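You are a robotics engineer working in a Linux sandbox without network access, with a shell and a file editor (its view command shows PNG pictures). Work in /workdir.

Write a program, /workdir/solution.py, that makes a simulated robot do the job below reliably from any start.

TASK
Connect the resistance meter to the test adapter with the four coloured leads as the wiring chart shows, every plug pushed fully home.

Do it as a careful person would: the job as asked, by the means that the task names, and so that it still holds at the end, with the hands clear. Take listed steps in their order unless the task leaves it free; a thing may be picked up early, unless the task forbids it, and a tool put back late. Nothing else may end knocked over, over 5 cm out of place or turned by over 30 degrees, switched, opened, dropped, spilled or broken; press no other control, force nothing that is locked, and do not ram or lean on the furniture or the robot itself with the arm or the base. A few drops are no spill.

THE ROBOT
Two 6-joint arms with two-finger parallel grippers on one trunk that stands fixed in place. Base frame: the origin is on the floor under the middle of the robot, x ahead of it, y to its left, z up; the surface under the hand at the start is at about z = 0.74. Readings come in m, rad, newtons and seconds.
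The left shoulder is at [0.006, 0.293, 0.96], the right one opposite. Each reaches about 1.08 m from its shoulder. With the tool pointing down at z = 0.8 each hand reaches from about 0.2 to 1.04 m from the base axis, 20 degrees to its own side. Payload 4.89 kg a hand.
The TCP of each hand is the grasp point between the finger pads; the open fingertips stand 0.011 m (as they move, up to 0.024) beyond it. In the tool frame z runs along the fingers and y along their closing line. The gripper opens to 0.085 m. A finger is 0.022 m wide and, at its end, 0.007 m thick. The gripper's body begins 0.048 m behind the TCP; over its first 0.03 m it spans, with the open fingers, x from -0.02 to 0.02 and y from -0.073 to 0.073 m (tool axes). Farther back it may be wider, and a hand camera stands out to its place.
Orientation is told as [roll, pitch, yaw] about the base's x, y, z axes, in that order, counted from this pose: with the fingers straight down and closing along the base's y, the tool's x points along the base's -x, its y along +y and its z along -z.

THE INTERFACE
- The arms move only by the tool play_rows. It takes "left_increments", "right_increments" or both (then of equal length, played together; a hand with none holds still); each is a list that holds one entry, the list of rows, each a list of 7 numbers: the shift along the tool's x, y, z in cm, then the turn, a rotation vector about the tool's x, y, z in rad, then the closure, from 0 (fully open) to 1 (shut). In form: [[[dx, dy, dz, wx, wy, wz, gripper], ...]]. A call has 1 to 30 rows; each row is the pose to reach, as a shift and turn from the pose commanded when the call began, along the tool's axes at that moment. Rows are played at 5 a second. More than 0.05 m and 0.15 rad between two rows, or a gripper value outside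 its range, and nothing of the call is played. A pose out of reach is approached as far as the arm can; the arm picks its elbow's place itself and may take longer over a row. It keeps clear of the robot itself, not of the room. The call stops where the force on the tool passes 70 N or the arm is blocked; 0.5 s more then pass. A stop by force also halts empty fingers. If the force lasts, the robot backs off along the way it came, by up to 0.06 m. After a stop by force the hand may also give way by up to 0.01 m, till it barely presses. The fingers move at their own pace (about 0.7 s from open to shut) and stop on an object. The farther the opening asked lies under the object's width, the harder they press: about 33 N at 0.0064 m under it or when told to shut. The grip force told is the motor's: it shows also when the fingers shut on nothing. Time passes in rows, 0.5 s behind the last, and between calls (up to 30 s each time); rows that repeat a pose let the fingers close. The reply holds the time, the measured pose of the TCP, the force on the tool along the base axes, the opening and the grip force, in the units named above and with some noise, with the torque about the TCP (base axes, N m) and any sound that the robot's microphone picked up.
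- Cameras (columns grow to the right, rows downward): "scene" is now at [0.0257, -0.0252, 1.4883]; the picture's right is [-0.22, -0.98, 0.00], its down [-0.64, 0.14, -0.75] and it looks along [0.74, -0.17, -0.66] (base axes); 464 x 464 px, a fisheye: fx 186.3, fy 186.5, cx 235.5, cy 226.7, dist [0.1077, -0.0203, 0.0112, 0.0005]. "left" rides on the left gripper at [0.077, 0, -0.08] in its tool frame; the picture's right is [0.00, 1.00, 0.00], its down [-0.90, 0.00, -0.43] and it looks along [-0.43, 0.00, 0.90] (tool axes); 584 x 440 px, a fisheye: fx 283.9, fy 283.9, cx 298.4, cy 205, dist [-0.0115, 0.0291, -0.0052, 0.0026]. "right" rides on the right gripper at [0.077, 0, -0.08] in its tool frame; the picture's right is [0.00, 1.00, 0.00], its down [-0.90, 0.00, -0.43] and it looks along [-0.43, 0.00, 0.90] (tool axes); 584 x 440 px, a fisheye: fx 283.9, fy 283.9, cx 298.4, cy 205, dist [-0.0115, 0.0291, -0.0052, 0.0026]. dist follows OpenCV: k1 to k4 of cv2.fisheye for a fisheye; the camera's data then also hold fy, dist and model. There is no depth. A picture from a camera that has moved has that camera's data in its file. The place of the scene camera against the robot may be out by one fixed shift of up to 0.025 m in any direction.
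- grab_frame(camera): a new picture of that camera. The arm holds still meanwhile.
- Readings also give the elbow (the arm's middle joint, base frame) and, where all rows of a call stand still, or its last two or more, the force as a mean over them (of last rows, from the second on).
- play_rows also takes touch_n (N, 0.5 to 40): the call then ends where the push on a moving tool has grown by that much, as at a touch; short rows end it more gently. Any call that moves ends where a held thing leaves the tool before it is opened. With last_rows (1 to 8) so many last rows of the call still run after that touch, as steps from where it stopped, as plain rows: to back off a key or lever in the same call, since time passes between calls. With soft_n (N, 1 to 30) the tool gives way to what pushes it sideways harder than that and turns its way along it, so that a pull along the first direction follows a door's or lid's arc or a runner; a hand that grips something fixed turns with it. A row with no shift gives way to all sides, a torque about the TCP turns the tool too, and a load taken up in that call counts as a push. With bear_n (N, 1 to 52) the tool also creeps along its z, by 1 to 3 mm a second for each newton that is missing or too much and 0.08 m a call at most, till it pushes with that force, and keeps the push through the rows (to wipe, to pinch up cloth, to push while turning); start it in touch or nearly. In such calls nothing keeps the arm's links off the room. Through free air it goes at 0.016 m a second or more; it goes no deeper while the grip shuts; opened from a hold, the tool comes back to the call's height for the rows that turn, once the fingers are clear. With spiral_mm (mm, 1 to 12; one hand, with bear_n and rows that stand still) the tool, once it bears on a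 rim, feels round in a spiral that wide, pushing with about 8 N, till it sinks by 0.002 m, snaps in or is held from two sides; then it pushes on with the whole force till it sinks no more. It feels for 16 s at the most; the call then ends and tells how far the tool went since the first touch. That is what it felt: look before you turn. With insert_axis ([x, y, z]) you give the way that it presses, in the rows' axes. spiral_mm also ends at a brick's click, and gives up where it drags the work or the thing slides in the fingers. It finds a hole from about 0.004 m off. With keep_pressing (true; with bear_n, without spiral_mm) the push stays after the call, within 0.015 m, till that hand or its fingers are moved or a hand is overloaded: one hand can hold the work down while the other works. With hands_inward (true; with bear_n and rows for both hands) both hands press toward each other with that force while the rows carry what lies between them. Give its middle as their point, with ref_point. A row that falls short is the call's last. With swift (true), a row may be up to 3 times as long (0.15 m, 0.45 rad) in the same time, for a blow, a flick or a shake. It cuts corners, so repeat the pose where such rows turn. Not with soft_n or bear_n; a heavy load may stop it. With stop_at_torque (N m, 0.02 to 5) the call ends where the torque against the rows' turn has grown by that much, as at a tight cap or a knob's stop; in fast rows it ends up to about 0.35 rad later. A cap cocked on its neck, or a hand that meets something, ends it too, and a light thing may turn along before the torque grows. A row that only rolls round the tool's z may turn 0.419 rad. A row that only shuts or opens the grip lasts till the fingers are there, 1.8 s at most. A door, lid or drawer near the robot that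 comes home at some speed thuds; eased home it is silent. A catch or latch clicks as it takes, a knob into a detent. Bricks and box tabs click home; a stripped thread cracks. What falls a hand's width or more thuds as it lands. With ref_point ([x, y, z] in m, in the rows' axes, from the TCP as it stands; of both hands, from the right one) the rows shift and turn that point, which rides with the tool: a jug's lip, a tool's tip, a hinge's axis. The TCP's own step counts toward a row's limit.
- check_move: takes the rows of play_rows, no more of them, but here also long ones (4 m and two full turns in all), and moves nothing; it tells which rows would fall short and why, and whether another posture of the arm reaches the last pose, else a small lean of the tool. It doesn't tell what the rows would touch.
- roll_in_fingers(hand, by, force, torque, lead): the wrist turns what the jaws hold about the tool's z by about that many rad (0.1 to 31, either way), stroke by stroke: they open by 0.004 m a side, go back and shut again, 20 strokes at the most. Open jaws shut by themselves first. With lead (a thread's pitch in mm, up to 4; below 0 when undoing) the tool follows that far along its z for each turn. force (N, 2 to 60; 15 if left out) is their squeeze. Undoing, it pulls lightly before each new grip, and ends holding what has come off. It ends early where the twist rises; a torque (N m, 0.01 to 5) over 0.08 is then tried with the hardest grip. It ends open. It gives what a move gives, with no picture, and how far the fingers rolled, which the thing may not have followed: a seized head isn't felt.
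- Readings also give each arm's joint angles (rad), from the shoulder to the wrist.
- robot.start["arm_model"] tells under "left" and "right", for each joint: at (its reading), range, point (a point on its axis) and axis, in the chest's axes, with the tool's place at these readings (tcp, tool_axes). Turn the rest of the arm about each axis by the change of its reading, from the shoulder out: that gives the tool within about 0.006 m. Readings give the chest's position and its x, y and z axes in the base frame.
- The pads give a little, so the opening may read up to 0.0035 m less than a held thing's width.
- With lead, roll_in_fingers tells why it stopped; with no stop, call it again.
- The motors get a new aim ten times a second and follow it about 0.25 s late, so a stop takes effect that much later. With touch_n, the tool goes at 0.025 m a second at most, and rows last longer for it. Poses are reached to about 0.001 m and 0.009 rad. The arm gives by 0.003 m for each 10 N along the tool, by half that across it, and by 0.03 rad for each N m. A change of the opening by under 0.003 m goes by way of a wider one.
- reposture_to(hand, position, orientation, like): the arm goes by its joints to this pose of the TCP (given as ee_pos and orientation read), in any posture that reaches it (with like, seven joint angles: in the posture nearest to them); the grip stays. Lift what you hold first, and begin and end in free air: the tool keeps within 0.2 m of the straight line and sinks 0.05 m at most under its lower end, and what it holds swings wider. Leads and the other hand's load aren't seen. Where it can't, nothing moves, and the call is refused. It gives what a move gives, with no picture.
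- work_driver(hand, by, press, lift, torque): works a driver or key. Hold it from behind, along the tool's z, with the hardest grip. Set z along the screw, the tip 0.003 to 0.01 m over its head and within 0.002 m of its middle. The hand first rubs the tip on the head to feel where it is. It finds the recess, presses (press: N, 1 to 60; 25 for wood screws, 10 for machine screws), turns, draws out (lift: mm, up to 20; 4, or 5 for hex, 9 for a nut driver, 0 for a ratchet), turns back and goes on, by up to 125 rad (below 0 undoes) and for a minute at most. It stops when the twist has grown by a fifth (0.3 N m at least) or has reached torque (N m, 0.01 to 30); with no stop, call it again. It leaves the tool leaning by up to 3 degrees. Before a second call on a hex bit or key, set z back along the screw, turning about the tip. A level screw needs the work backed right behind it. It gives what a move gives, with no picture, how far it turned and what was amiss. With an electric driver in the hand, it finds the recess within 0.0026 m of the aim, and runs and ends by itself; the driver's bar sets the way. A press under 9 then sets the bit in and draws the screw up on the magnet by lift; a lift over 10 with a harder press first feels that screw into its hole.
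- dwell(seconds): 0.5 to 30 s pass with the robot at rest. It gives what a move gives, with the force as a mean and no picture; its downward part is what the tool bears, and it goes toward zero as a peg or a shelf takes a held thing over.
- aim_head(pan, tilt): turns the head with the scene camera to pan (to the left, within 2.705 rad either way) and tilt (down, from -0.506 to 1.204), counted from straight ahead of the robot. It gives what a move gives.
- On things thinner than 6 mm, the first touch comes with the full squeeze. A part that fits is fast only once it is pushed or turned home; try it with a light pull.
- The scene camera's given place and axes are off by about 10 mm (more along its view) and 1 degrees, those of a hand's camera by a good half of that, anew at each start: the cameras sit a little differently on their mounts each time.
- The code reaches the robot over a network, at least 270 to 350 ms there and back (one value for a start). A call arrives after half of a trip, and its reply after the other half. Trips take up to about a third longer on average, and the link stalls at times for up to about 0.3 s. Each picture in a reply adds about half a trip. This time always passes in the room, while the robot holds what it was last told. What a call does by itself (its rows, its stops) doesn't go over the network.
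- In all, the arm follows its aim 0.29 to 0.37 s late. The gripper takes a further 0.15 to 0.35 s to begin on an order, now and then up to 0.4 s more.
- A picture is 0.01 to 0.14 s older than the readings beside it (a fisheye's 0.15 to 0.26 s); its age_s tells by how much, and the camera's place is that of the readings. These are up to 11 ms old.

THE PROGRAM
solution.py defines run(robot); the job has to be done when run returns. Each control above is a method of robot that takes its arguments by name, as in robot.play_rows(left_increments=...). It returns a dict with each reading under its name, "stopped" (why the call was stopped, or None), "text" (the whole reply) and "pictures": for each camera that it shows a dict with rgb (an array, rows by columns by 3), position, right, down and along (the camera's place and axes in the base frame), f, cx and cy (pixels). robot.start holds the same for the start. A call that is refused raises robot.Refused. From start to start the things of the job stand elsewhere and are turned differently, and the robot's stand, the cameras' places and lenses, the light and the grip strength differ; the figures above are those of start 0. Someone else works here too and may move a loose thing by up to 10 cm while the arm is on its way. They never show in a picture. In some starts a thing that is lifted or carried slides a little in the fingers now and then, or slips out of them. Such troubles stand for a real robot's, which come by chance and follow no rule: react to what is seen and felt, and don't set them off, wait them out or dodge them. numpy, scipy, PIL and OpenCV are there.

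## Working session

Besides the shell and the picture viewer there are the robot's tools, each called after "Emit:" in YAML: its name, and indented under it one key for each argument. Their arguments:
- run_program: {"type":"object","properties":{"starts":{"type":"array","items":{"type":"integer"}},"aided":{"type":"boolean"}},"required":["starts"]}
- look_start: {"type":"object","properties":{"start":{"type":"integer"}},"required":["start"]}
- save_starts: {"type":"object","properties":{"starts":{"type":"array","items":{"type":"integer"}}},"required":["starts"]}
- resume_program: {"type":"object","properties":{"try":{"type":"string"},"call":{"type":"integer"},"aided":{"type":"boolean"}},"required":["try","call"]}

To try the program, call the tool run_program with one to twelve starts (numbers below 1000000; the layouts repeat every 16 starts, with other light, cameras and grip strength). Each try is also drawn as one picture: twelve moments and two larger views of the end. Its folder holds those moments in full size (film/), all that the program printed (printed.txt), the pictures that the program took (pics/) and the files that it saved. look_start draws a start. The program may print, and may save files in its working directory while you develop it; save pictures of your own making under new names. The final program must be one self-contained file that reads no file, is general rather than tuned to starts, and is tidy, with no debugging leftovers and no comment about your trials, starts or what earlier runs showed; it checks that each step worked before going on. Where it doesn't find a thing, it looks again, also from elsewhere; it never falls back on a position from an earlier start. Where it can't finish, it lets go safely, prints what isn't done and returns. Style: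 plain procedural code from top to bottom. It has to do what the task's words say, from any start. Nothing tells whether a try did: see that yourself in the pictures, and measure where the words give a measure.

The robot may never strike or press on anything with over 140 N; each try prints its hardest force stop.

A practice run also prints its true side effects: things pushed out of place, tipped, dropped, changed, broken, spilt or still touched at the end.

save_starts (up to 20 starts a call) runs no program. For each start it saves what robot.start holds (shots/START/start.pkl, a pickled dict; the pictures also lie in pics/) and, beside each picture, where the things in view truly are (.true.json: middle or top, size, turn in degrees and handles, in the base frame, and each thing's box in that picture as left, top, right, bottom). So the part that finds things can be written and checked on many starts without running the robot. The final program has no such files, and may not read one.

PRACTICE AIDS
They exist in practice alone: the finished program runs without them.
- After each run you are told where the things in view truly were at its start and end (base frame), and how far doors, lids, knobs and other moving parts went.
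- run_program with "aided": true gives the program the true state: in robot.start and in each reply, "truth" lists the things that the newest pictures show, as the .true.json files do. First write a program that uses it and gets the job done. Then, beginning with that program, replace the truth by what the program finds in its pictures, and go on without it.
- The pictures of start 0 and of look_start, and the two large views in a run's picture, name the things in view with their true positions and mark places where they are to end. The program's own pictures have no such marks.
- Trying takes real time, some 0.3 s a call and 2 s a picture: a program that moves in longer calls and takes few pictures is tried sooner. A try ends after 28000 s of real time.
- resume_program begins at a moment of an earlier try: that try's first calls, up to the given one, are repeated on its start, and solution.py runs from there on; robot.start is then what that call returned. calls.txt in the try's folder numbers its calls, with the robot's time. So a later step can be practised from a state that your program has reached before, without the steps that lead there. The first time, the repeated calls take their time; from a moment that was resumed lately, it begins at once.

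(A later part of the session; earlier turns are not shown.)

```bash
cd /workdir && wc -l src/*.py dev/*.py && cat build.sh && cat src/10_head.py src/20_colour.py
```

```text
  129 src/10_head.py
   37 src/20_colour.py
  102 src/30_sockets.py
   37 src/35_chart.py
   90 src/40_plugs.py
  238 src/50_motion.py
  147 src/60_survey.py
  251 src/70_handling.py
   61 src/80_job.py
   68 dev/appendix.py
   31 dev/base.py
   25 dev/cam.py
   22 dev/e1.py
   34 dev/e2.py
   18 dev/e3.py
   10 dev/lib.py
 1300 total
#!/bin/bash
cd /workdir; cat src/*.py > solution.py; [ "$1" = final ] || cat dev/appendix.py $2 >> solution.py; python3 -m py_compile solution.py && wc -l solution.py
"""Connects a resistance meter to its test adapter with four banana leads, as the wiring chart shows.

The hand cameras are calibrated on the sockets, and the wiring is read from the chart. A plug lies
flat and has to go in upright, so the right hand grips it leaning 45 degrees one way and inserts it
leaning 45 degrees the other way. A plug that can't be gripped so is first laid on a free spot.
"""
from types import SimpleNamespace

import cv2
import numpy as np
from scipy.optimize import least_squares, minimize
from scipy.spatial.transform import Rotation

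COLOURS = ("red", "yellow", "green", "black")
SOCKET_NAMES = ("FORCE HI", "SENSE HI", "SENSE LO", "FORCE LO", "A", "B", "C", "D")
UP = np.array([0.0, 0.0, 1.0])

# Sizes of the equipment, in metres.
PLUG_WIDTH, PLUG_LENGTH, PIN_LENGTH = 0.014, 0.034, 0.018
CABLE_LENGTH = 0.46
SOCKET_PITCH, RING_RADIUS = 0.044, 0.0087
BOX_FRONT, BOX_BACK, BOX_HALF_WIDTH = 0.030, 0.110, 0.095
METER_HEIGHT, ADAPTER_HEIGHT = 0.055, 0.045
CHART_ROW_PITCH = 0.048

# The robot.
TOOL_DOWN = np.diag([-1.0, 1.0, -1.0])
CAMERA_AT = np.array([0.077, 0.0, -0.08])
CAMERA_AXES = np.array([[0.0, 1.0, 0.0], [-0.9031, 0.0, -0.4295], [-0.4295, 0.0, 0.9031]]).T
FULL_GAP, FINGER_REACH, FINGER_HALF_WIDTH = 0.085, 0.024, 0.011
NOMINAL_TABLE = 0.74

# How plugs are handled: the opening before a grip, the lean of the working grip, the first lift, the push in N.
OPEN_GAP, WORKING_LEAN, LIFT, PUSH = 0.03, np.radians(45), 0.05, 22.0


class Trouble(Exception):
    """A step didn't work out."""


# ---------------------------------------------------------------- geometry

def unit(v):
    return np.asarray(v, float) / np.linalg.norm(v)


def heading(angle):
    return np.array([np.cos(angle), np.sin(angle), 0.0])


def turn(rotation_vector):
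    return Rotation.from_rotvec(rotation_vector).as_matrix()


def turn_between(first, second):
    """The rotation vector from one orientation to another, in the first one's axes."""
    return Rotation.from_matrix(first.T @ second).as_rotvec()


def tool_axes(roll=0.0, pitch=0.0, yaw=0.0):
    return Rotation.from_euler("xyz", [roll, pitch, yaw]).as_matrix() @ TOOL_DOWN


# ---------------------------------------------------------------- cameras

def make_view(picture, mount):
    """A hand camera's picture with the tool's pose and the camera's pose on the calibrated mount."""
    given = np.column_stack([picture["right"], picture["down"], picture["along"]])
    axes = Rotation.from_matrix(given @ CAMERA_AXES.T).as_matrix()
    view = SimpleNamespace(rgb=np.asarray(picture["rgb"], np.float32), dist=np.asarray(picture["dist"]),
                           focal=np.array([picture["f"], picture["fy"]]),
                           centre=np.array([picture["cx"], picture["cy"]]),
                           tcp=np.asarray(picture["position"]) - axes @ CAMERA_AT, tool=axes)
    set_mount(view, mount)
    return view


def set_mount(view, mount):
    view.eye = view.tcp + view.tool @ (CAMERA_AT + mount[:3])
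    view.axes = view.tool @ turn(mount[3:]) @ CAMERA_AXES


def project(view, points):
    q = (np.asarray(points) - view.eye) @ view.axes
    radius = np.hypot(q[..., 0], q[..., 1])
    angle = np.arctan2(radius, q[..., 2])
    bent = angle * np.polyval([*view.dist[::-1], 1.0], angle ** 2)
    return view.centre + view.focal * q[..., :2] * (bent / np.maximum(radius, 1e-9))[..., None]


def sight_lines(view, pixels):
    xy = (np.asarray(pixels, float) - view.centre) / view.focal
    bent = np.maximum(np.linalg.norm(xy, axis=-1, keepdims=True), 1e-9)
    angle = bent
    for _ in range(12):
        angle = bent / np.polyval([*view.dist[::-1], 1.0], angle ** 2)
    return np.concatenate([xy / bent * np.sin(angle), np.cos(angle)], axis=-1) @ view.axes.T


def on_level(view, pixels, height):
    """Where the pixels' lines of sight meet a level plane."""
    lines = sight_lines(view, pixels)
    return view.eye + lines * ((height - view.eye[2]) / lines[..., 2:])


def sample(image, pixels):
    """The image's values at the pixels, 0 outside it."""
    pixels = np.asarray(pixels, np.float32)
    grid = pixels if pixels.ndim == 3 else pixels.reshape(1, -1, 2)
    values = cv2.remap(image, grid[..., 0], grid[..., 1], cv2.INTER_LINEAR)
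    return values.reshape(pixels.shape[:-1] + image.shape[2:])


def level_grid(centre, half_x, half_y, step):
    """Points of a level rectangle: x grows with the row, y with the column."""
    xs = np.arange(-round(half_x / step), round(half_x / step) + 1) * step
    ys = np.arange(-round(half_y / step), round(half_y / step) + 1) * step
    x, y = np.meshgrid(xs, ys, indexing="ij")
    return np.asarray(centre) + np.stack([x, y, np.zeros_like(x)], axis=-1)


def peaks(score, least, spacing):
    """(row, column) of the local maxima above a least score, the best first."""
    top = cv2.dilate(score, np.ones((spacing, spacing), np.uint8))
    rows, columns = np.nonzero((score >= top) & (score > least))
    order = np.argsort(-score[rows, columns])
    return list(zip(rows[order], columns[order]))


# ---------------------------------------------------------------- colours

def ramp(values, low, high):
    return np.clip((values - low) / (high - low), 0, 1)


def clear_of_hand(view):
    """1 where the picture shows the room ahead of the fingertips, 0 on the hand and the lens's rim."""
    height, width = view.rgb.shape[:2]
    row, column = np.mgrid[:height, :width]
    tips = view.tcp + view.tool @ [FINGER_HALF_WIDTH, 0.0, FINGER_REACH + 0.001]
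    inside = np.hypot(column - view.centre[0], row - view.centre[1]) < 1.02 * view.focal[0]
    return (inside & (row < project(view, tips)[1])).astype(np.float32)


def bench_grey(view):
    """The colour of the grey bench, which fills most of the picture."""
    pixels = view.rgb[clear_of_hand(view) > 0]
    level = pixels.sum(axis=1)
    low, high = np.percentile(level, [50, 90])
    return np.median(pixels[(level >= low) & (level <= high)], axis=0)


def colour_maps(view, grey):
    """For each lead colour, how much each pixel has of it, from 0 to 1."""
    rgb = cv2.GaussianBlur(view.rgb, (0, 0), 0.6) / grey.astype(np.float32)
    hue, _, value = cv2.split(cv2.cvtColor(rgb, cv2.COLOR_RGB2HSV))
    vivid = (value - rgb.min(axis=2)) / (value + 0.06)

    def hued(middle, spread, low, high):
        off = np.abs((hue - middle + 180) % 360 - 180)
        return ramp(off, spread + 6, spread) * ramp(vivid, low, high)

    return {"red": hued(-2, 14, 0.15, 0.55), "yellow": hued(48, 12, 0.18, 0.60),
            "green": hued(135, 28, 0.12, 0.48), "black": ramp(value, 0.48, 0.31) * ramp(vivid, 0.40, 0.27)}
```

```bash
cd /workdir && cat src/50_motion.py src/60_survey.py
```

```text
# ---------------------------------------------------------------- reach and clearance

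def in_reach(job, hand, pose, least_bend=0.22):
    """Whether the arm gets to the pose in its usual posture, clear of its joints' ends."""
    arm = job.arms[hand]
    position, axes = pose
    pan_axis, shoulder_axis = arm.axis[0], arm.axis[1]
    wrist = position - axes[:, 2] * np.linalg.norm(arm.tcp - arm.wrist) - arm.point[0]
    offset = (arm.wrist - arm.point[0]) @ shoulder_axis
    radius = np.hypot(wrist[0], wrist[1])
    if radius < 0.3:
        return False
    pan = np.arctan2(wrist[1], wrist[0]) - np.arcsin(offset / radius)
    across = heading(pan + np.pi / 2)
    link = np.cross(axes[:, 2], across)
    if np.linalg.norm(link) < 0.4:
        return False
    forearm_end = wrist - offset * across - unit(link) * arm.wrist_link
    span = np.linalg.norm(forearm_end)
    bend = (span ** 2 - arm.upper ** 2 - arm.fore ** 2) / (2 * arm.upper * arm.fore)
    return bend < np.cos(least_bend) and abs(yaw_of(axes) - pan) < 2.7


def describe_arm(start, hand):
    """The arm's dimensions, in the base frame, from the robot's own model of it."""
    model = start["arm_model"][hand]
    point = np.array(model["point"]) + start["chest position"]
    axis = np.array(model["axis"])
    tcp = np.array(model["tcp"]) + start["chest position"]

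    def between(first, second):
        return np.linalg.norm(np.cross(point[second] - point[first], axis[1]))

    wrist = point[5] + axis[5] * ((point[6] - point[5]) @ axis[5])
    return SimpleNamespace(point=point, axis=axis, tcp=tcp, wrist=wrist, upper=between(1, 3), fore=between(3, 4),
                           wrist_link=np.linalg.norm(wrist - point[5]))


def yaw_of(axes):
    return np.arctan2(-axes[0, 1], axes[1, 1])


def finger_reach(gap):
    """How far the fingertips stand beyond the TCP: they swing forward as they close."""
    return 0.011 + np.sqrt(0.0575 ** 2 - (0.037 - (FULL_GAP - gap) / 2) ** 2) - 0.044


def hand_points(gap):
    """Points on the outside of the fingers, the gripper's body and its camera, in tool axes."""
    tip, inner = finger_reach(gap), gap / 2
    sections = np.array([[tip, inner, inner + 0.007, 0.011], [tip - 0.034, inner, inner + 0.015, 0.013],
                         [tip - 0.051, inner, inner + 0.031, 0.02], [-0.07, 0, 0.071, 0.02],
                         [-0.085, 0, 0.06, 0.038], [-0.14, 0, 0.042, 0.042], [-0.24, 0, 0.06, 0.06]])
    points = []
    for first, second in zip(sections, sections[1:]):
        for z, near, far, half in np.linspace(first, second, 6):
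            points += [[x, side * y, z] for x in np.linspace(-half, half, 5)
                       for y in np.linspace(near, far, 4) for side in (-1, 1)]
    points += [CAMERA_AT + [x, y, z] for x in (-0.025, 0, 0.025) for y in (-0.025, 0, 0.025) for z in (-0.04, -0.015, 0.012)]
    return np.array(points)


def placed(points, pose):
    return pose[0] + points @ pose[1].T


def block_distance(points, block):
    centre, axes, half = block
    beyond = np.abs((points - centre) @ axes) - half
    return np.linalg.norm(np.maximum(beyond, 0), axis=-1) + np.minimum(beyond.max(axis=-1), 0)


def clearance(points, blocks):
    return min((block_distance(points, block).min() for block in blocks), default=np.inf)


def box_block(four, height):
    """The box under a row of four sockets."""
    side = unit(four[0] - four[3]) * np.sign(four[0, 1] - four[3, 1])
    back = np.cross(side, UP)
    centre = four.mean(axis=0) + back * (BOX_BACK - BOX_FRONT) / 2 - UP * height / 2
    return centre, np.column_stack([back, side, UP]), np.array([(BOX_BACK + BOX_FRONT) / 2, BOX_HALF_WIDTH, height / 2])


def plug_block(plug):
    return plug.centre + plug.axes[:, 0] * 0.004, plug.axes, np.array([0.031, PLUG_WIDTH / 2, PLUG_WIDTH / 2])


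def fixed_blocks(job):
    """The boxes, the part on the adapter, the chart and the plugs that stand in their sockets."""
    if job.sockets is None:
        return []
    centre, axes, half = job.boxes[1]
    blocks = job.boxes + [(centre + axes @ [0.045, 0, half[2]], axes, np.array([0.022, 0.028, 0.036])),
                          (np.array([job.chart_x + 0.05, centre[1], job.table]), np.eye(3), np.array([0.13, 0.6, 0.45]))]
    return blocks + [(job.sockets[socket], np.eye(3), np.array([0.008, 0.008, 0.06])) for socket in job.seated]


def support_under(job, point):
    """The height of the bench or box under a point."""
    for centre, axes, half in job.boxes:
        if (np.abs((point - centre) @ axes) < half)[:2].all():
            return centre[2] + half[2]
    return job.table


# ---------------------------------------------------------------- moving

def measured(job, hand):
    return np.array(job.reading[hand + "_ee_pos"], float), tool_axes(*job.reading[hand + "_orientation"])


def gap_of(job, hand):
    return job.reading[hand + "_finger_gap"]


def shifted(pose, shift):
    return pose[0] + shift, pose[1]


def poses_between(first, last, step):
    """Evenly spaced poses up to the last one; the wrist never turns through its back position."""
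    yaws = yaw_of(first[1]), yaw_of(last[1])
    leans = [turn(-yaw * UP) @ pose[1] for yaw, pose in zip(yaws, (first, last))]
    lean = turn_between(*leans)
    angle = np.linalg.norm((yaws[1] - yaws[0]) * UP + leans[0] @ lean) + 0.15 * np.linalg.norm(lean)
    count = int(np.ceil(max(np.linalg.norm(last[0] - first[0]) / step, angle / 0.135, 1)))
    return [(first[0] + (last[0] - first[0]) * share,
             turn((yaws[0] + (yaws[1] - yaws[0]) * share) * UP) @ leans[0] @ turn(lean * share))
            for share in np.arange(1, count + 1) / count]


def play(job, hand, poses, **options):
    """One call through these poses. Returns why it stopped, or None."""
    position, axes = job.aim[hand]
    closure = float(1 - job.gap[hand] / FULL_GAP)
    rows = [[*map(float, (pose[0] - position) @ axes * 100), *map(float, turn_between(axes, pose[1])), closure]
            for pose in poses]
    job.reading = job.robot.play_rows(**{hand + "_increments": [rows]}, **options)
    now = measured(job, hand)
    astray = np.linalg.norm(now[0] - poses[-1][0]) > 0.008 or np.linalg.norm(turn_between(now[1], poses[-1][1])) > 0.04
    job.aim[hand] = now if job.reading["stopped"] or astray or "bear_n" in options else poses[-1]
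    return job.reading["stopped"] or ("it fell short" if astray and "bear_n" not in options else None)


def move(job, hand, waypoints, step=0.045, rest=0):
    """Through the waypoints in free air, then still for so many rows."""
    poses = [job.aim[hand]]
    for waypoint in waypoints:
        poses += poses_between(poses[-1], waypoint, step)
    poses = poses[1:] + poses[-1:] * rest
    while poses:
        start = job.aim[hand][1]
        count = next((k for k, pose in enumerate(poses[:30]) if np.linalg.norm(turn_between(start, pose[1])) > 2.4), 30)
        stopped = play(job, hand, poses[:count])
        if stopped:
            raise Trouble(f"the {hand} hand stopped on its way: {stopped}")
        poses = poses[count:]


def set_gap(job, hand, gap):
    job.gap[hand] = gap
    play(job, hand, [job.aim[hand]] * 2)


def overhead(job, hand, pose):
    """An upright pose above the given one and above all that stands on the bench."""
    position = np.array([pose[0][0], pose[0][1], max(pose[0][2], job.table + 0.21)])
    axes = tool_axes(yaw=yaw_of(pose[1]))
    for _ in range(20):
        if in_reach(job, hand, (position, axes)):
            break
        position = position - 0.015 * unit((position - job.arms[hand].point[0]) * [1, 1, 0])
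    return position, axes


def route(job, hand, goal):
    """Waypoints to the goal: straight if that is clear, else over the top."""
    start = job.aim[hand]
    blocks, points = fixed_blocks(job), hand_points(job.gap[hand])[::3]
    rise, descent = overhead(job, hand, start), overhead(job, hand, goal)
    room = min(0.025, *(0.8 * clearance(placed(points, pose), blocks) for pose in (start, goal)))
    for waypoints in ([goal], [descent, goal], [rise, goal]):
        poses = [pose for leg in zip([start] + waypoints, waypoints) for pose in poses_between(*leg, 0.02)]
        if all(in_reach(job, hand, pose, 0.1) and clearance(placed(points, pose), blocks) > room for pose in poses):
            return waypoints
    return [rise, descent, goal]


def park(job, hand):
    """Takes the hand up and out of the other one's way."""
    base = job.arms[hand].point[0]
    goal = np.array([base[0] + 0.5, base[1] * (0.9 if hand == "left" else 1.4), job.table + 0.28]), TOOL_DOWN
    if np.linalg.norm(job.aim[hand][0] - goal[0]) > 0.02:
        move(job, hand, route(job, hand, goal))


def travel(job, hand, goal, rest=0):
    park(job, "left" if hand == "right" else "right")
    move(job, hand, route(job, hand, goal), rest=rest)


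# ---------------------------------------------------------------- looking

def take_view(job, hand, of_bench=True):
    view = make_view(job.robot.grab_frame(camera=hand)["pictures"][hand], job.mount[hand])
    view.clear = clear_of_hand(view)
    if of_bench:
        job.grey[hand] = bench_grey(view)
    view.maps = colour_maps(view, job.grey[hand])
    return view


def viewing_pose(target, axes, distance):
    """The tool's pose that has the target well ahead of the fingers in the picture."""
    line = np.array([-np.sin(0.2), 0, np.cos(0.2)])
    return target - axes @ (distance * line + CAMERA_AT), axes


def look(job, hand, target, distance, leans, keep_in_sight=()):
    """A view of the target from the first of the (roll, pitch, yaw) that is in reach and unhindered."""
    blocks = fixed_blocks(job)
    for lean in leans:
        pose = viewing_pose(target, tool_axes(*lean), distance)
        eye = placed(CAMERA_AT, pose)
        if (in_reach(job, hand, pose) and clearance(placed(hand_points(job.gap[hand]), pose), blocks) > 0.02
                and all(clearance(np.linspace(point, eye, 40), blocks) > 0 for point in keep_in_sight)):
            travel(job, hand, pose, rest=1)
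            return take_view(job, hand)
    return None


def look_down(job, hand, target, distance=0.33):
    toward = target - job.arms[hand].point[0]
    yaw = np.arctan2(toward[1], toward[0])
    return look(job, hand, target, distance, [(0, 0.1, 0), (0, -0.05, 0), (0, -0.05, yaw), (0, -0.25, yaw), (0, -0.5, yaw)])


# ---------------------------------------------------------------- getting to know the bench

def set_sockets(job, sockets):
    job.sockets = sockets
    job.table = (sockets[:4, 2].mean() - METER_HEIGHT + sockets[4:, 2].mean() - ADAPTER_HEIGHT) / 2
    job.boxes = [box_block(sockets[:4], METER_HEIGHT), box_block(sockets[4:], ADAPTER_HEIGHT)]
    job.chart_x = sockets[:, 0].max() + 0.27


def locate_sockets(job):
    """Finds the sockets and calibrates the right camera on them, from several sides."""
    for x, y in ((0.8, -0.25), (0.8, -0.4), (0.8, -0.1), (0.7, -0.25), (0.9, -0.25), (0.75, -0.55), (0.75, 0.05)):
        view = look_down(job, "right", np.array([x, y, job.table]), 0.36)
        sockets = None if view is None else find_sockets(view)
        if sockets is None:
            continue
        set_sockets(job, sockets)
        meter, adapter, both = sockets[:4].mean(axis=0), sockets[4:].mean(axis=0), sockets.mean(axis=0)
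        views = [view]
        for target, distance, roll, pitch, yaw in ((adapter, 0.21, 0, 0, -0.8), (adapter, 0.2, 0, -0.6, 0),
                                                   (meter, 0.2, 0, -0.6, 0.5), (meter, 0.21, 0, 0, 0.9),
                                                   (both, 0.25, 0.35, -0.1, 0)):
            views.append(look(job, "right", target, distance, [(roll, pitch - more, yaw) for more in (0, 0.15, 0.3)]))
        mount, sockets, misfit = calibrate([view for view in views if view is not None], sockets, False)
        if misfit < 0.8:
            job.mount["right"] = mount
            set_sockets(job, sockets)
            return
    raise Trouble("the sockets were not found")


def calibrate_left(job):
    """Calibrates the left camera on the meter's sockets."""
    views = []
    for distance in (0.23, 0.27):
        for pitch, yaw in ((-0.25, 0.3), (-0.7, -0.4), (-0.2, -1.0)):
            views.append(look(job, "left", job.sockets[:3].mean(axis=0), distance,
                              [(0, pitch - more, yaw) for more in (0, 0.15, 0.3)]))
        mount, _, misfit = calibrate([view for view in views if view is not None], job.sockets, True)
        if misfit < 1.2:
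            job.mount["left"] = mount
            return
    raise Trouble("the left camera doesn't see the meter's sockets")


def read_wiring(job):
    """{colour: (meter socket, adapter socket)} from the chart behind the boxes."""
    for aside, back in ((0, 0.45), (0.12, 0.45), (-0.12, 0.45), (0, 0.55), (0.25, 0.5), (-0.25, 0.5)):
        middle = job.sockets.mean(axis=0) + [0.3, aside, 0.18]
        view = look(job, "right", middle, back, [(0, -1.25, 0), (0, -1.1, 0)])
        chart = None if view is None else read_chart(view, middle)
        if chart is not None:
            job.chart_x = chart[1]
            return chart[0]
    raise Trouble("the wiring chart could not be read")


# ---------------------------------------------------------------- finding loose plugs

def nearer_hand(job, point):
    return "right" if np.linalg.norm((point - job.arms["right"].point[0])[:2]) < 0.86 else "left"


def in_sight(job, view, point):
    return (sample(view.clear, project(view, point)[None])[0] > 0.5
            and clearance(np.linspace(point, view.eye, 60), job.boxes) > 0)


def loose_plugs_in(job, view, colour):
    """What looks like a loose plug of this colour on the bench or on a box."""
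    plugs = []
    for level in (job.table, job.sockets[0, 2], job.sockets[4, 2]):
        for plug in spot_plugs(view, colour, level):
            line = unit(plug.centre - view.eye)
            standing = [job.sockets[socket] + UP * PLUG_LENGTH / 2 for socket in job.seated if job.seated[socket] == colour]
            if (abs(support_under(job, plug.centre) - level) < 0.003 and in_sight(job, view, plug.centre)
                    and job.sockets[0, 0] - 0.23 < plug.centre[0] < job.chart_x - 0.08
                    and all(np.linalg.norm(np.cross(point - view.eye, line)) > 0.014 for point in standing)):
                plugs.append(plug)
    return sorted(plugs, key=lambda plug: plug.misfit)


def note_plugs(job, view):
    """Brings the list of loose plugs up to date with what the view shows."""
    job.loose = [plug for plug in job.loose
                 if not all(in_sight(job, view, point) for point in placed(BODY_CORNERS[1::2] * 1.3, (plug.centre, plug.axes)))]
    for colour in COLOURS:
        left_over = 2 - list(job.seated.values()).count(colour)
        if left_over:
            fresh = [plug for plug in loose_plugs_in(job, view, colour) if plug.misfit < 0.25][:left_over]
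            old = [plug for plug in job.loose if plug.colour == colour
                   and all(np.linalg.norm(plug.centre - new.centre) > 0.015 for new in fresh)]
            job.loose = [plug for plug in job.loose if plug.colour != colour] + (fresh + old)[:left_over]


def search_points(job):
    """Places to look at that together cover the bench."""
    middle = job.sockets.mean(axis=0)
    return [np.array([middle[0] + x, middle[1] + y, job.table])
            for x in (-0.04, 0.1, -0.14) for y in (-0.35, 0, 0.25, 0.45, -0.5)]


def survey(job):
    """Looks over the bench till all eight plugs are seen, or everywhere once."""
    for point in search_points(job):
        if len(job.loose) + len(job.seated) < 8:
            view = look_down(job, nearer_hand(job, point), point, 0.36)
            if view is not None:
                note_plugs(job, view)


def measure_plug(job, hand, wide, rough):
    """The plug's full pose from the wide view and a close one from the side, or None."""
    yaw = (np.arctan2(rough.axes[1, 0], rough.axes[0, 0]) + np.pi / 2) % np.pi - np.pi / 2
    side = 1 if (wide.eye - rough.centre) @ heading(yaw + np.pi / 2) > 0 else -1
    leans = [(side * roll, pitch, yaw) for pitch in (0.1, -0.1, -0.35) for roll in (0.5, -0.55)]
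    leans += [(0, -0.45, yaw), (0, -0.45, 0), (0, -0.7, 0), (0, 0, yaw), (0, -0.2, 0)]
    corners = placed(BODY_CORNERS, (rough.centre + UP * 0.002, rough.axes))
    close = look(job, hand, rough.centre, 0.2, leans, corners) or look(job, hand, rough.centre, 0.27, leans, [rough.centre])
    if close is None:
        return None
    views = [wide, close]
    backward = make_plug(rough.colour, rough.centre, turn(np.pi * UP) @ rough.axes)
    flat = min((fit_plug(views, plug, [0, 1, 5]) for plug in (rough, backward)), key=lambda plug: plug.misfit)
    free = fit_plug(views, flat, [0, 1, 2, 3, 4, 5])
    best = flat if flat.misfit < 1.25 * free.misfit + 0.015 else free
    return best if best.misfit < 0.3 else None


def find_plug(job, colour, near):
    """The hand that looked, its wide view, and the loose plug of this colour that is nearest to a point."""
    known = sorted((plug.centre for plug in job.loose if plug.colour == colour), key=lambda p: np.linalg.norm(p - near))
    for point in known[:1] * 2 + known[1:] + search_points(job):
        hand = nearer_hand(job, point)
        wide = look_down(job, hand, point)
        if wide is None:
            continue
        note_plugs(job, wide)
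        plugs = loose_plugs_in(job, wide, colour)
        plugs.sort(key=lambda plug: np.linalg.norm(plug.centre - near) + 3 * max(plug.misfit - 0.22, 0))
        for rough in plugs[:2]:
            plug = measure_plug(job, hand, wide, rough)
            if plug is not None:
                return hand, wide, plug
    raise Trouble(f"no loose {colour} plug was found")
```

```bash
cd /workdir && cat src/70_handling.py src/80_job.py dev/appendix.py
```

```text
# ---------------------------------------------------------------- planning grips

def grip_axes(closing, lean):
    """Tool axes that close along a line and point down, leaning by an angle toward the camera's side."""
    down = unit(closing * closing[2] - UP)
    along = turn(closing * lean) @ down
    return np.column_stack([np.cross(closing, along), closing, along])


def grip_pose(job, plug, axes, shift, gap):
    """The pose with the fingertips low beside the plug's body but clear of what it lies on, or None."""
    tip = plug.centre + plug.axes[:, 0] * shift - UP * 0.005
    position = tip - axes[:, 2] * finger_reach(PLUG_WIDTH)
    lowest = min(placed(hand_points(width), (position, axes))[:, 2].min() for width in (gap, PLUG_WIDTH))
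    rise = max(support_under(job, plug.centre) + 0.003 - lowest, 0)
    if rise > 0.006 + FINGER_HALF_WIDTH * abs(axes[2, 0]):
        return None
    return position + UP * rise, axes


def grip_room(job, plug, pose, gap):
    """The least clearance of the hand at a grip on the plug, less the margins that it needs."""
    points = np.vstack([placed(hand_points(width), pose) for width in (gap, PLUG_WIDTH)])
    others = [plug_block(other) for other in job.loose if np.linalg.norm(other.centre - plug.centre) > 0.012]
    beside = [block for block in fixed_blocks(job) if block_distance(plug.centre - UP * 0.012, block) > 0]
    return min(clearance(points, beside) - 0.004, clearance(points, others) - 0.001)


def lift_in_reach(job, hand, pose):
    return in_reach(job, hand, pose) and in_reach(job, hand, shifted(pose, UP * LIFT))


def lies_flat(job, plug):
    return (abs(plug.axes[2, 0]) < 0.06
            and abs(plug.centre[2] - support_under(job, plug.centre) - PLUG_WIDTH / 2) < 0.0025)


def working_grip(job, plug, spare=0.0):
    """The right hand's leaning grip from which the plug can go into a socket, or None."""
    if not lies_flat(job, plug):
        return None
    axes = grip_axes(unit(np.cross(plug.axes[:, 0], UP)), WORKING_LEAN)
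    pose = grip_pose(job, plug, axes, 0.0055, OPEN_GAP)
    if pose is None or grip_room(job, plug, pose, OPEN_GAP) < spare:
        return None
    return pose if lift_in_reach(job, "right", shifted(pose, [spare, 0, 0])) else None


def fetching_grips(job, hand, plug):
    """Grips that will do for moving the plug, as (pose, opening), the best first."""
    sides = [axis * sign for axis in plug.axes.T[1:] for sign in (1, -1) if abs(axis[2]) < 0.72]
    options = []
    for side in sides:
        level = unit(side * [1, 1, 0])
        for roll in (0, 0.12, -0.12, 0.22, -0.22):
            for lean in (0, -0.25, 0.25, -0.5, 0.5):
                axes = grip_axes(unit(level + UP * roll), lean)
                for shift in (0, 0.008, -0.008, 0.014):
                    for gap in (OPEN_GAP, 0.022):
                        cost = (abs(yaw_of(axes)) * 0.4 + abs(roll) * 5 + abs(lean) + abs(shift) * 60
                                + (OPEN_GAP - gap) * 40)
                        options.append((cost, axes, shift, gap))
    for _, axes, shift, gap in sorted(options, key=lambda option: option[0]):
        if in_reach(job, hand, (plug.centre + UP * 0.02, axes), 0.0):
            pose = grip_pose(job, plug, axes, shift, gap)
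            if pose is not None and lift_in_reach(job, hand, pose) and grip_room(job, plug, pose, gap) > 0:
                yield pose, gap


def in_hand(plug, pose):
    """The plug in tool axes, as the closing fingers centre and square it."""
    centre = (plug.centre - pose[0]) @ pose[1] * [1, 0, 1]
    along = unit(plug.axes[:, 0] @ pose[1] * [1, 0, 1])
    side = np.array([0.0, -1.0 if along[0] > 0 else 1.0, 0.0])
    return make_plug(plug.colour, centre, np.column_stack([along, side, np.cross(along, side)]))


def laying_pose(held, spot):
    """The tool's pose that lays the held plug as the spot shows, as nearly as the grip allows."""
    along = held.axes[:, 0]
    forward = 1 if along[0] > 0 else -1
    lean = np.clip(np.arctan2(along[2], abs(along[0])), -0.6, WORKING_LEAN) * forward
    axes = grip_axes(np.cross(spot.axes[:, 0], UP) * forward, lean)
    return spot.centre - axes @ held.centre, axes


def clutter(job, view, spot, own):
    """How much of other leads the view shows around a spot; what it doesn't show counts a little."""
    points = spot.centre - UP * 0.005 + (level_grid(np.zeros(3), 0.04, 0.024, 0.002) @ spot.axes.T)
    pixels = project(view, points)
    seen = sample(view.clear, pixels)
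    others = sum(sample(view.maps[colour], pixels) for colour in COLOURS if colour != own)
    return (others * seen).mean() + 0.01 * (1 - seen).mean()


def free_spot(job, hand, held, source, view):
    """The pose that lays the held plug on a free spot before the boxes, fit for the working grip."""
    left, right = job.sockets[np.argsort(-job.sockets[:, 1])[[0, -1]]]
    anchors = [job.sockets[socket] for socket in job.seated if job.seated[socket] == held.colour]
    options = []
    for ahead in (0.14, 0.16):
        for y in np.arange(right[1] - 0.22, left[1] + 0.1, 0.025):
            centre = np.array([np.interp(y, [right[1], left[1]], [right[0], left[0]]) - ahead, y, job.table + PLUG_WIDTH / 2])
            if any(np.linalg.norm(centre - anchor) > CABLE_LENGTH - 0.13 for anchor in anchors):
                continue
            trail = centre - source - [0.15, 0, 0]
            for angle in np.radians([0, 20, -20, 40, -40]):
                spot = make_plug(held.colour, centre, lying_axes(np.pi + angle))
                cost = (np.linalg.norm(centre - source) + 0.3 * (1 - unit(trail) @ spot.axes[:, 0]) + 0.03 * abs(angle)
                        + 2 * (ahead - 0.14) + 8 * clutter(job, view, spot, held.colour))
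                options.append((cost, spot))
    for _, spot in sorted(options, key=lambda option: option[0]):
        pose = laying_pose(held, spot)
        others = [plug_block(other) for other in job.loose]
        if (lift_in_reach(job, hand, pose) and clearance(spot.centre[None], others) > 0.03
                and working_grip(job, spot, 0.01) is not None and grip_room(job, spot, pose, OPEN_GAP) > 0.005):
            return pose
    return None


# ---------------------------------------------------------------- picking and laying down

def forget(job, plug):
    job.loose = [other for other in job.loose
                 if other.colour != plug.colour or np.linalg.norm(other.centre - plug.centre) > 0.015]


def holds_plug(job, hand):
    return job.gap[hand] == 0 and PLUG_WIDTH - 0.0035 < gap_of(job, hand) < PLUG_WIDTH + 0.002


def pick(job, hand, plug, pose, gap):
    """Grips the plug where it lies and returns it in tool axes."""
    job.gap[hand] = gap
    travel(job, hand, shifted(pose, UP * LIFT))
    move(job, hand, [shifted(pose, UP * 0.018)], step=0.02)
    stopped = play(job, hand, poses_between(job.aim[hand], pose, 0.005) + [pose], touch_n=5.0)
    if stopped and measured(job, hand)[0][2] > pose[0][2] + 0.003:
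        raise Trouble(f"the fingers met something beside the {plug.colour} plug")
    set_gap(job, hand, 0.0)
    if not holds_plug(job, hand):
        raise Trouble(f"the grip on the {plug.colour} plug reads {gap_of(job, hand) * 1000:.1f} mm")
    forget(job, plug)
    job.held[hand] = in_hand(plug, measured(job, hand))
    return job.held[hand]


def carry(job, hand, waypoints, rest=0):
    move(job, hand, waypoints, step=0.032, rest=rest)
    if not holds_plug(job, hand):
        raise Trouble("the plug slipped out of the fingers")


def held_in_base(job, hand):
    position, axes = measured(job, hand)
    held = job.held[hand]
    return make_plug(held.colour, position + axes @ held.centre, axes @ held.axes)


def lay_down(job, hand, pose):
    """Carries the held plug to the pose, lowers it till it touches the bench and lets go."""
    start, above = job.aim[hand], shifted(pose, UP * LIFT)
    path = np.linspace(held_in_base(job, hand).centre, above[0], 20)
    near_boxes = clearance(path, fixed_blocks(job)) < 0.04
    height = max(start[0][2], job.table + (0.17 if near_boxes and job.seated else 0.12 if near_boxes else 0.08))
    waypoints = []
    for end in (start, above):
        raised = np.append(end[0][:2], height), end[1]
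        waypoints.append(raised if in_reach(job, hand, raised, 0.1) else overhead(job, hand, end))
    carry(job, hand, waypoints + [shifted(pose, UP * 0.014)])
    play(job, hand, poses_between(job.aim[hand], shifted(pose, -UP * 0.002), 0.004), touch_n=2.5)
    job.loose.append(held_in_base(job, hand))
    job.held[hand] = None
    set_gap(job, hand, OPEN_GAP)
    move(job, hand, [shifted(job.aim[hand], UP * LIFT)], step=0.025)


def fetch(job, looker, view, plug):
    """Moves a plug to where the right hand can take it with the working grip."""
    forget(job, plug)
    for hand in (looker, "left" if looker == "right" else "right"):
        for _, (pose, gap) in zip(range(6), fetching_grips(job, hand, plug)):
            goal = free_spot(job, hand, in_hand(plug, pose), plug.centre, view)
            if goal is not None:
                job.loose.append(plug)
                pick(job, hand, plug, pose, gap)
                carry(job, hand, [shifted(job.aim[hand], UP * LIFT)])
                lay_down(job, hand, goal)
                return
    job.loose.append(plug)
    raise Trouble(f"there is no way to grip the {plug.colour} plug")


# ---------------------------------------------------------------- plugging in

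def upright_pose(job, tip):
    """The right tool's pose that holds the plug upright with its pin's tip at a point."""
    held = job.held["right"]
    along = held.axes[:, 0]
    axes = tool_axes(pitch=-np.arctan2(along[0], along[2]))
    return tip - axes @ (held.centre + held.axes @ PIN_TIP), axes


def pin_tip(job):
    plug = held_in_base(job, "right")
    return plug.centre + plug.axes @ PIN_TIP


def bring_over(job, socket):
    """Carries the held plug to just above the socket so that its cable comes to lie behind the sockets."""
    target = job.sockets[socket]
    colour = job.held["right"].colour
    anchors = [job.sockets[other] for other in job.seated if job.seated[other] == colour]
    start = pin_tip(job)
    behind = target + [0.05, 0, 0.1]
    tips = [np.array([min(start[0], target[0] - 0.06), start[1], target[2] + 0.1])]
    if anchors:
        anchor = anchors[0]
        behind = target + [0.11, 0, 0.07]
        span = np.linalg.norm((behind - anchor)[:2])
        rise = np.sqrt(max((CABLE_LENGTH - 0.09) ** 2 - span ** 2, 0.12 ** 2))
        tips.append(np.array([behind[0], behind[1], anchor[2] + rise]))
    tips += [behind, target + UP * 0.05, target + UP * 0.008]
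    carry(job, "right", [shifted(job.aim["right"], UP * LIFT)] + [upright_pose(job, tip) for tip in tips], rest=1)


def push_home(job, socket):
    """Feels the pin into the socket and pushes; returns how far the body stays above the box."""
    aim = job.aim["right"]
    down = [float(value) for value in -UP @ aim[1]]
    play(job, "right", [aim] * 3, bear_n=PUSH, spiral_mm=5.0, insert_axis=down)
    return pin_tip(job)[2] + PIN_LENGTH - job.sockets[socket, 2]


def plug_in(job, plug, pose, socket):
    pick(job, "right", plug, pose, OPEN_GAP)
    take_view(job, "right", False)
    bring_over(job, socket)
    take_view(job, "right", False)
    proud = push_home(job, socket)
    take_view(job, "right", False)
    if proud > 0.002:
        raise Trouble(f"the {plug.colour} plug stays {proud * 1000:.1f} mm out of {SOCKET_NAMES[socket]}")
    job.held["right"] = None
    job.seated[socket] = plug.colour
    set_gap(job, "right", 0.026)
    aim = job.aim["right"]
    move(job, "right", [shifted(aim, -0.06 * aim[1][:, 2])], step=0.02, rest=1)
    take_view(job, "right", False)


# ---------------------------------------------------------------- the job

def recover(job, view):
    """After a step that went wrong: lays down what a hand still holds and lifts the hands."""
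    for hand in ("right", "left"):
        if job.held[hand] is not None and holds_plug(job, hand):
            carry(job, hand, [shifted(job.aim[hand], UP * LIFT)])
            goal = free_spot(job, hand, job.held[hand], held_in_base(job, hand).centre, view)
            if goal is not None:
                lay_down(job, hand, goal)
        if job.held[hand] is not None:
            lost = held_in_base(job, hand)
            lost.centre[2] = job.table
            job.loose.append(lost)
            job.held[hand] = None
        if job.gap[hand] == 0:
            set_gap(job, hand, OPEN_GAP)
        if job.aim[hand][0][2] < job.table + 0.1:
            move(job, hand, [shifted(job.aim[hand], UP * LIFT)], step=0.025)


def connect(job, colour, socket):
    """Gets one loose plug of this colour into the socket."""
    near, view = job.sockets[socket], None
    for _ in range(8):
        try:
            hand, view, plug = find_plug(job, colour, near)
            pose = working_grip(job, plug)
            if pose is None:
                fetch(job, hand, view, plug)
                near = job.loose[-1].centre
                continue
            plug_in(job, plug, pose, socket)
            print(f"{colour} plug is in {SOCKET_NAMES[socket]}")
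            return
        except Trouble as trouble:
            print(trouble)
            recover(job, view)
    raise Trouble(f"the {colour} plug didn't get into {SOCKET_NAMES[socket]}")


def run(robot):
    hands = ("left", "right")
    job = SimpleNamespace(robot=robot, reading=robot.start, table=NOMINAL_TABLE, sockets=None, boxes=[], chart_x=None,
                          arms={hand: describe_arm(robot.start, hand) for hand in hands},
                          mount={hand: np.zeros(6) for hand in hands}, grey={}, gap=dict.fromkeys(hands, OPEN_GAP),
                          held=dict.fromkeys(hands), loose=[], seated={})
    job.aim = {hand: measured(job, hand) for hand in hands}
    try:
        locate_sockets(job)
        wiring = read_wiring(job)
        calibrate_left(job)
        survey(job)
        for colour in ("red", "green", "black", "yellow"):
            middle = np.mean([plug.centre for plug in job.loose if plug.colour == colour], axis=0)
            for socket in sorted(wiring[colour], key=lambda index: np.linalg.norm(job.sockets[index] - middle)):
                connect(job, colour, socket)
    except Trouble as trouble:
        print("not done:", trouble)
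    for hand in hands:
        park(job, hand)

# ================= development logging =================
import pickle as _pk, time as _tm, traceback as _tb
_log=open('log.txt','w'); _st={'n':0,'truth':None,'job':None,'views':[]}
np.set_printoptions(precision=1,suppress=True,linewidth=220)
def _p(*a):
    t=_st['job'].reading['t'] if _st['job'] is not None else 0
    print(f'[{t:6.1f} v{_st["n"]}]',*a,file=_log,flush=True)
def _f(x):
    if isinstance(x,SimpleNamespace) and hasattr(x,'colour'): return f'<{x.colour} {x.centre*1000} a{np.round(x.axes[:,0]*100)} m{x.misfit:.2f}>'
    if isinstance(x,SimpleNamespace): return '.'
    if isinstance(x,np.ndarray): return str(x*1000) if x.size<=6 else (f'rpy{np.degrees(Rotation.from_matrix(x@TOOL_DOWN).as_euler("xyz"))}' if x.shape==(3,3) else 'arr')
    if isinstance(x,(tuple,list)): return '('+', '.join(_f(y) for y in x[:6])+')'
    if isinstance(x,float): return f'{x:.4f}'
    return str(x)
def _wrap(name,args=True):
    if name not in globals(): return
    f=globals()[name]
    def g(*a,**k):
        t0=_tm.process_time()
        try: r=f(*a,**k)
        except Trouble as e: _p(name,'TROUBLE',e); raise
        _p(name,_f(a[1:]) if args else '','->',_f(r),f'cpu {_tm.process_time()-t0:.1f}' if _tm.process_time()-t0>3 else ''); return r
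    globals()[name]=g
for _n in ('calibrate','read_chart','find_plug','free_spot'): _wrap(_n,False)
for _n in ('measure_plug','pick','lay_down','push_home','bring_over','fetch','plug_in','recover','check_grip','standing_gap','drag_clear','lead_order','sweep','socket_cover','withdraw'): _wrap(_n)
_play=play
def play(job,hand,poses,**o):
    _st['job']=job
    r=_play(job,hand,poses,**o); R=job.reading; now=measured(job,hand)
    _p('   play',hand[0],len(poses),o if 'insert_axis' not in o else 'spiral',_f(poses[-1]),'err',(now[0]-poses[-1][0])*1000,turn_between(poses[-1][1],now[1])*1000,'F',R[hand+'_contact_force'],'gap',R[hand+'_finger_gap'],R['stopped'] or '',[l for l in R['text'].split('\n') if l.startswith(('heard','the right tool','the left tool'))] or '')
    return r
_take=take_view
class _Spy:
    def __init__(s,r): s.r=r
    def __getattr__(s,k): return getattr(s.r,k)
    def grab_frame(s,**k):
        r=s.r.grab_frame(**k); _st['truth']=r.get('truth'); _st['pic']=r['pictures'][k['camera']]; return r
def take_view(job,hand,*a,**k):
    import sys
    v=_take(job,hand,*a,**k); _st['n']+=1; _st['job']=job
    fr=sys._getframe(1); who=[]
    while fr and len(who)<4:
        if fr.f_code.co_name not in ('g','look','look_down'): who.append(fr.f_code.co_name)
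        fr=fr.f_back
    pic=dict(_st['pic']); ok,pic['png']=cv2.imencode('.png',pic.pop('rgb')[:,:,::-1])
    _st['views'].append(dict(n=_st['n'],hand=hand,who=who,pic=pic,truth=_st['truth'],mount=job.mount[hand],grey=job.grey[hand],t=job.reading['t'],
        held=None if job.held[hand] is None else dict(vars(job.held[hand])),sockets=job.sockets,seated=dict(job.seated),table=job.table,chart_x=job.chart_x,gap=gap_of(job,hand)))
    msg=''
    if job.held[hand] is not None and _st['truth']:
        h=job.held[hand]; c=v.tcp+v.tool@(h.centre+h.axes[:,0]*0.0045); a_=v.tool@h.axes[:,0]
        T=[t for t in _st['truth'] if t['name']==h.colour+' plug']
        if T:
            t=min(T,key=lambda t:np.linalg.norm(t['centre']-c))
            msg=f"HELD true-belief(a,s,n) {(t['centre']-c)@v.tool@h.axes*1000} tilt {t['tilt']} believed {np.degrees(np.arccos(-a_[2])):.0f}"
    _p('   view',hand[0],who[0],'drift',(v.tcp-measured(job,hand)[0])*1000,msg)
    return v
_run=run
def run(robot):
    try: _run(_Spy(robot))
    except Exception: _tb.print_exc(); _p(_tb.format_exc()); print('CRASH')
    job=_st['job']
    try:
        if job.sockets is not None:
            look_down(job,'right',job.sockets.mean(axis=0)+[0.04,0,0],0.33)
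            _p('END',job.seated); park(job,'right')
    except Exception as e: _p('end fail',e)
    _pk.dump(_st['views'],open('views.pkl','wb'))
```

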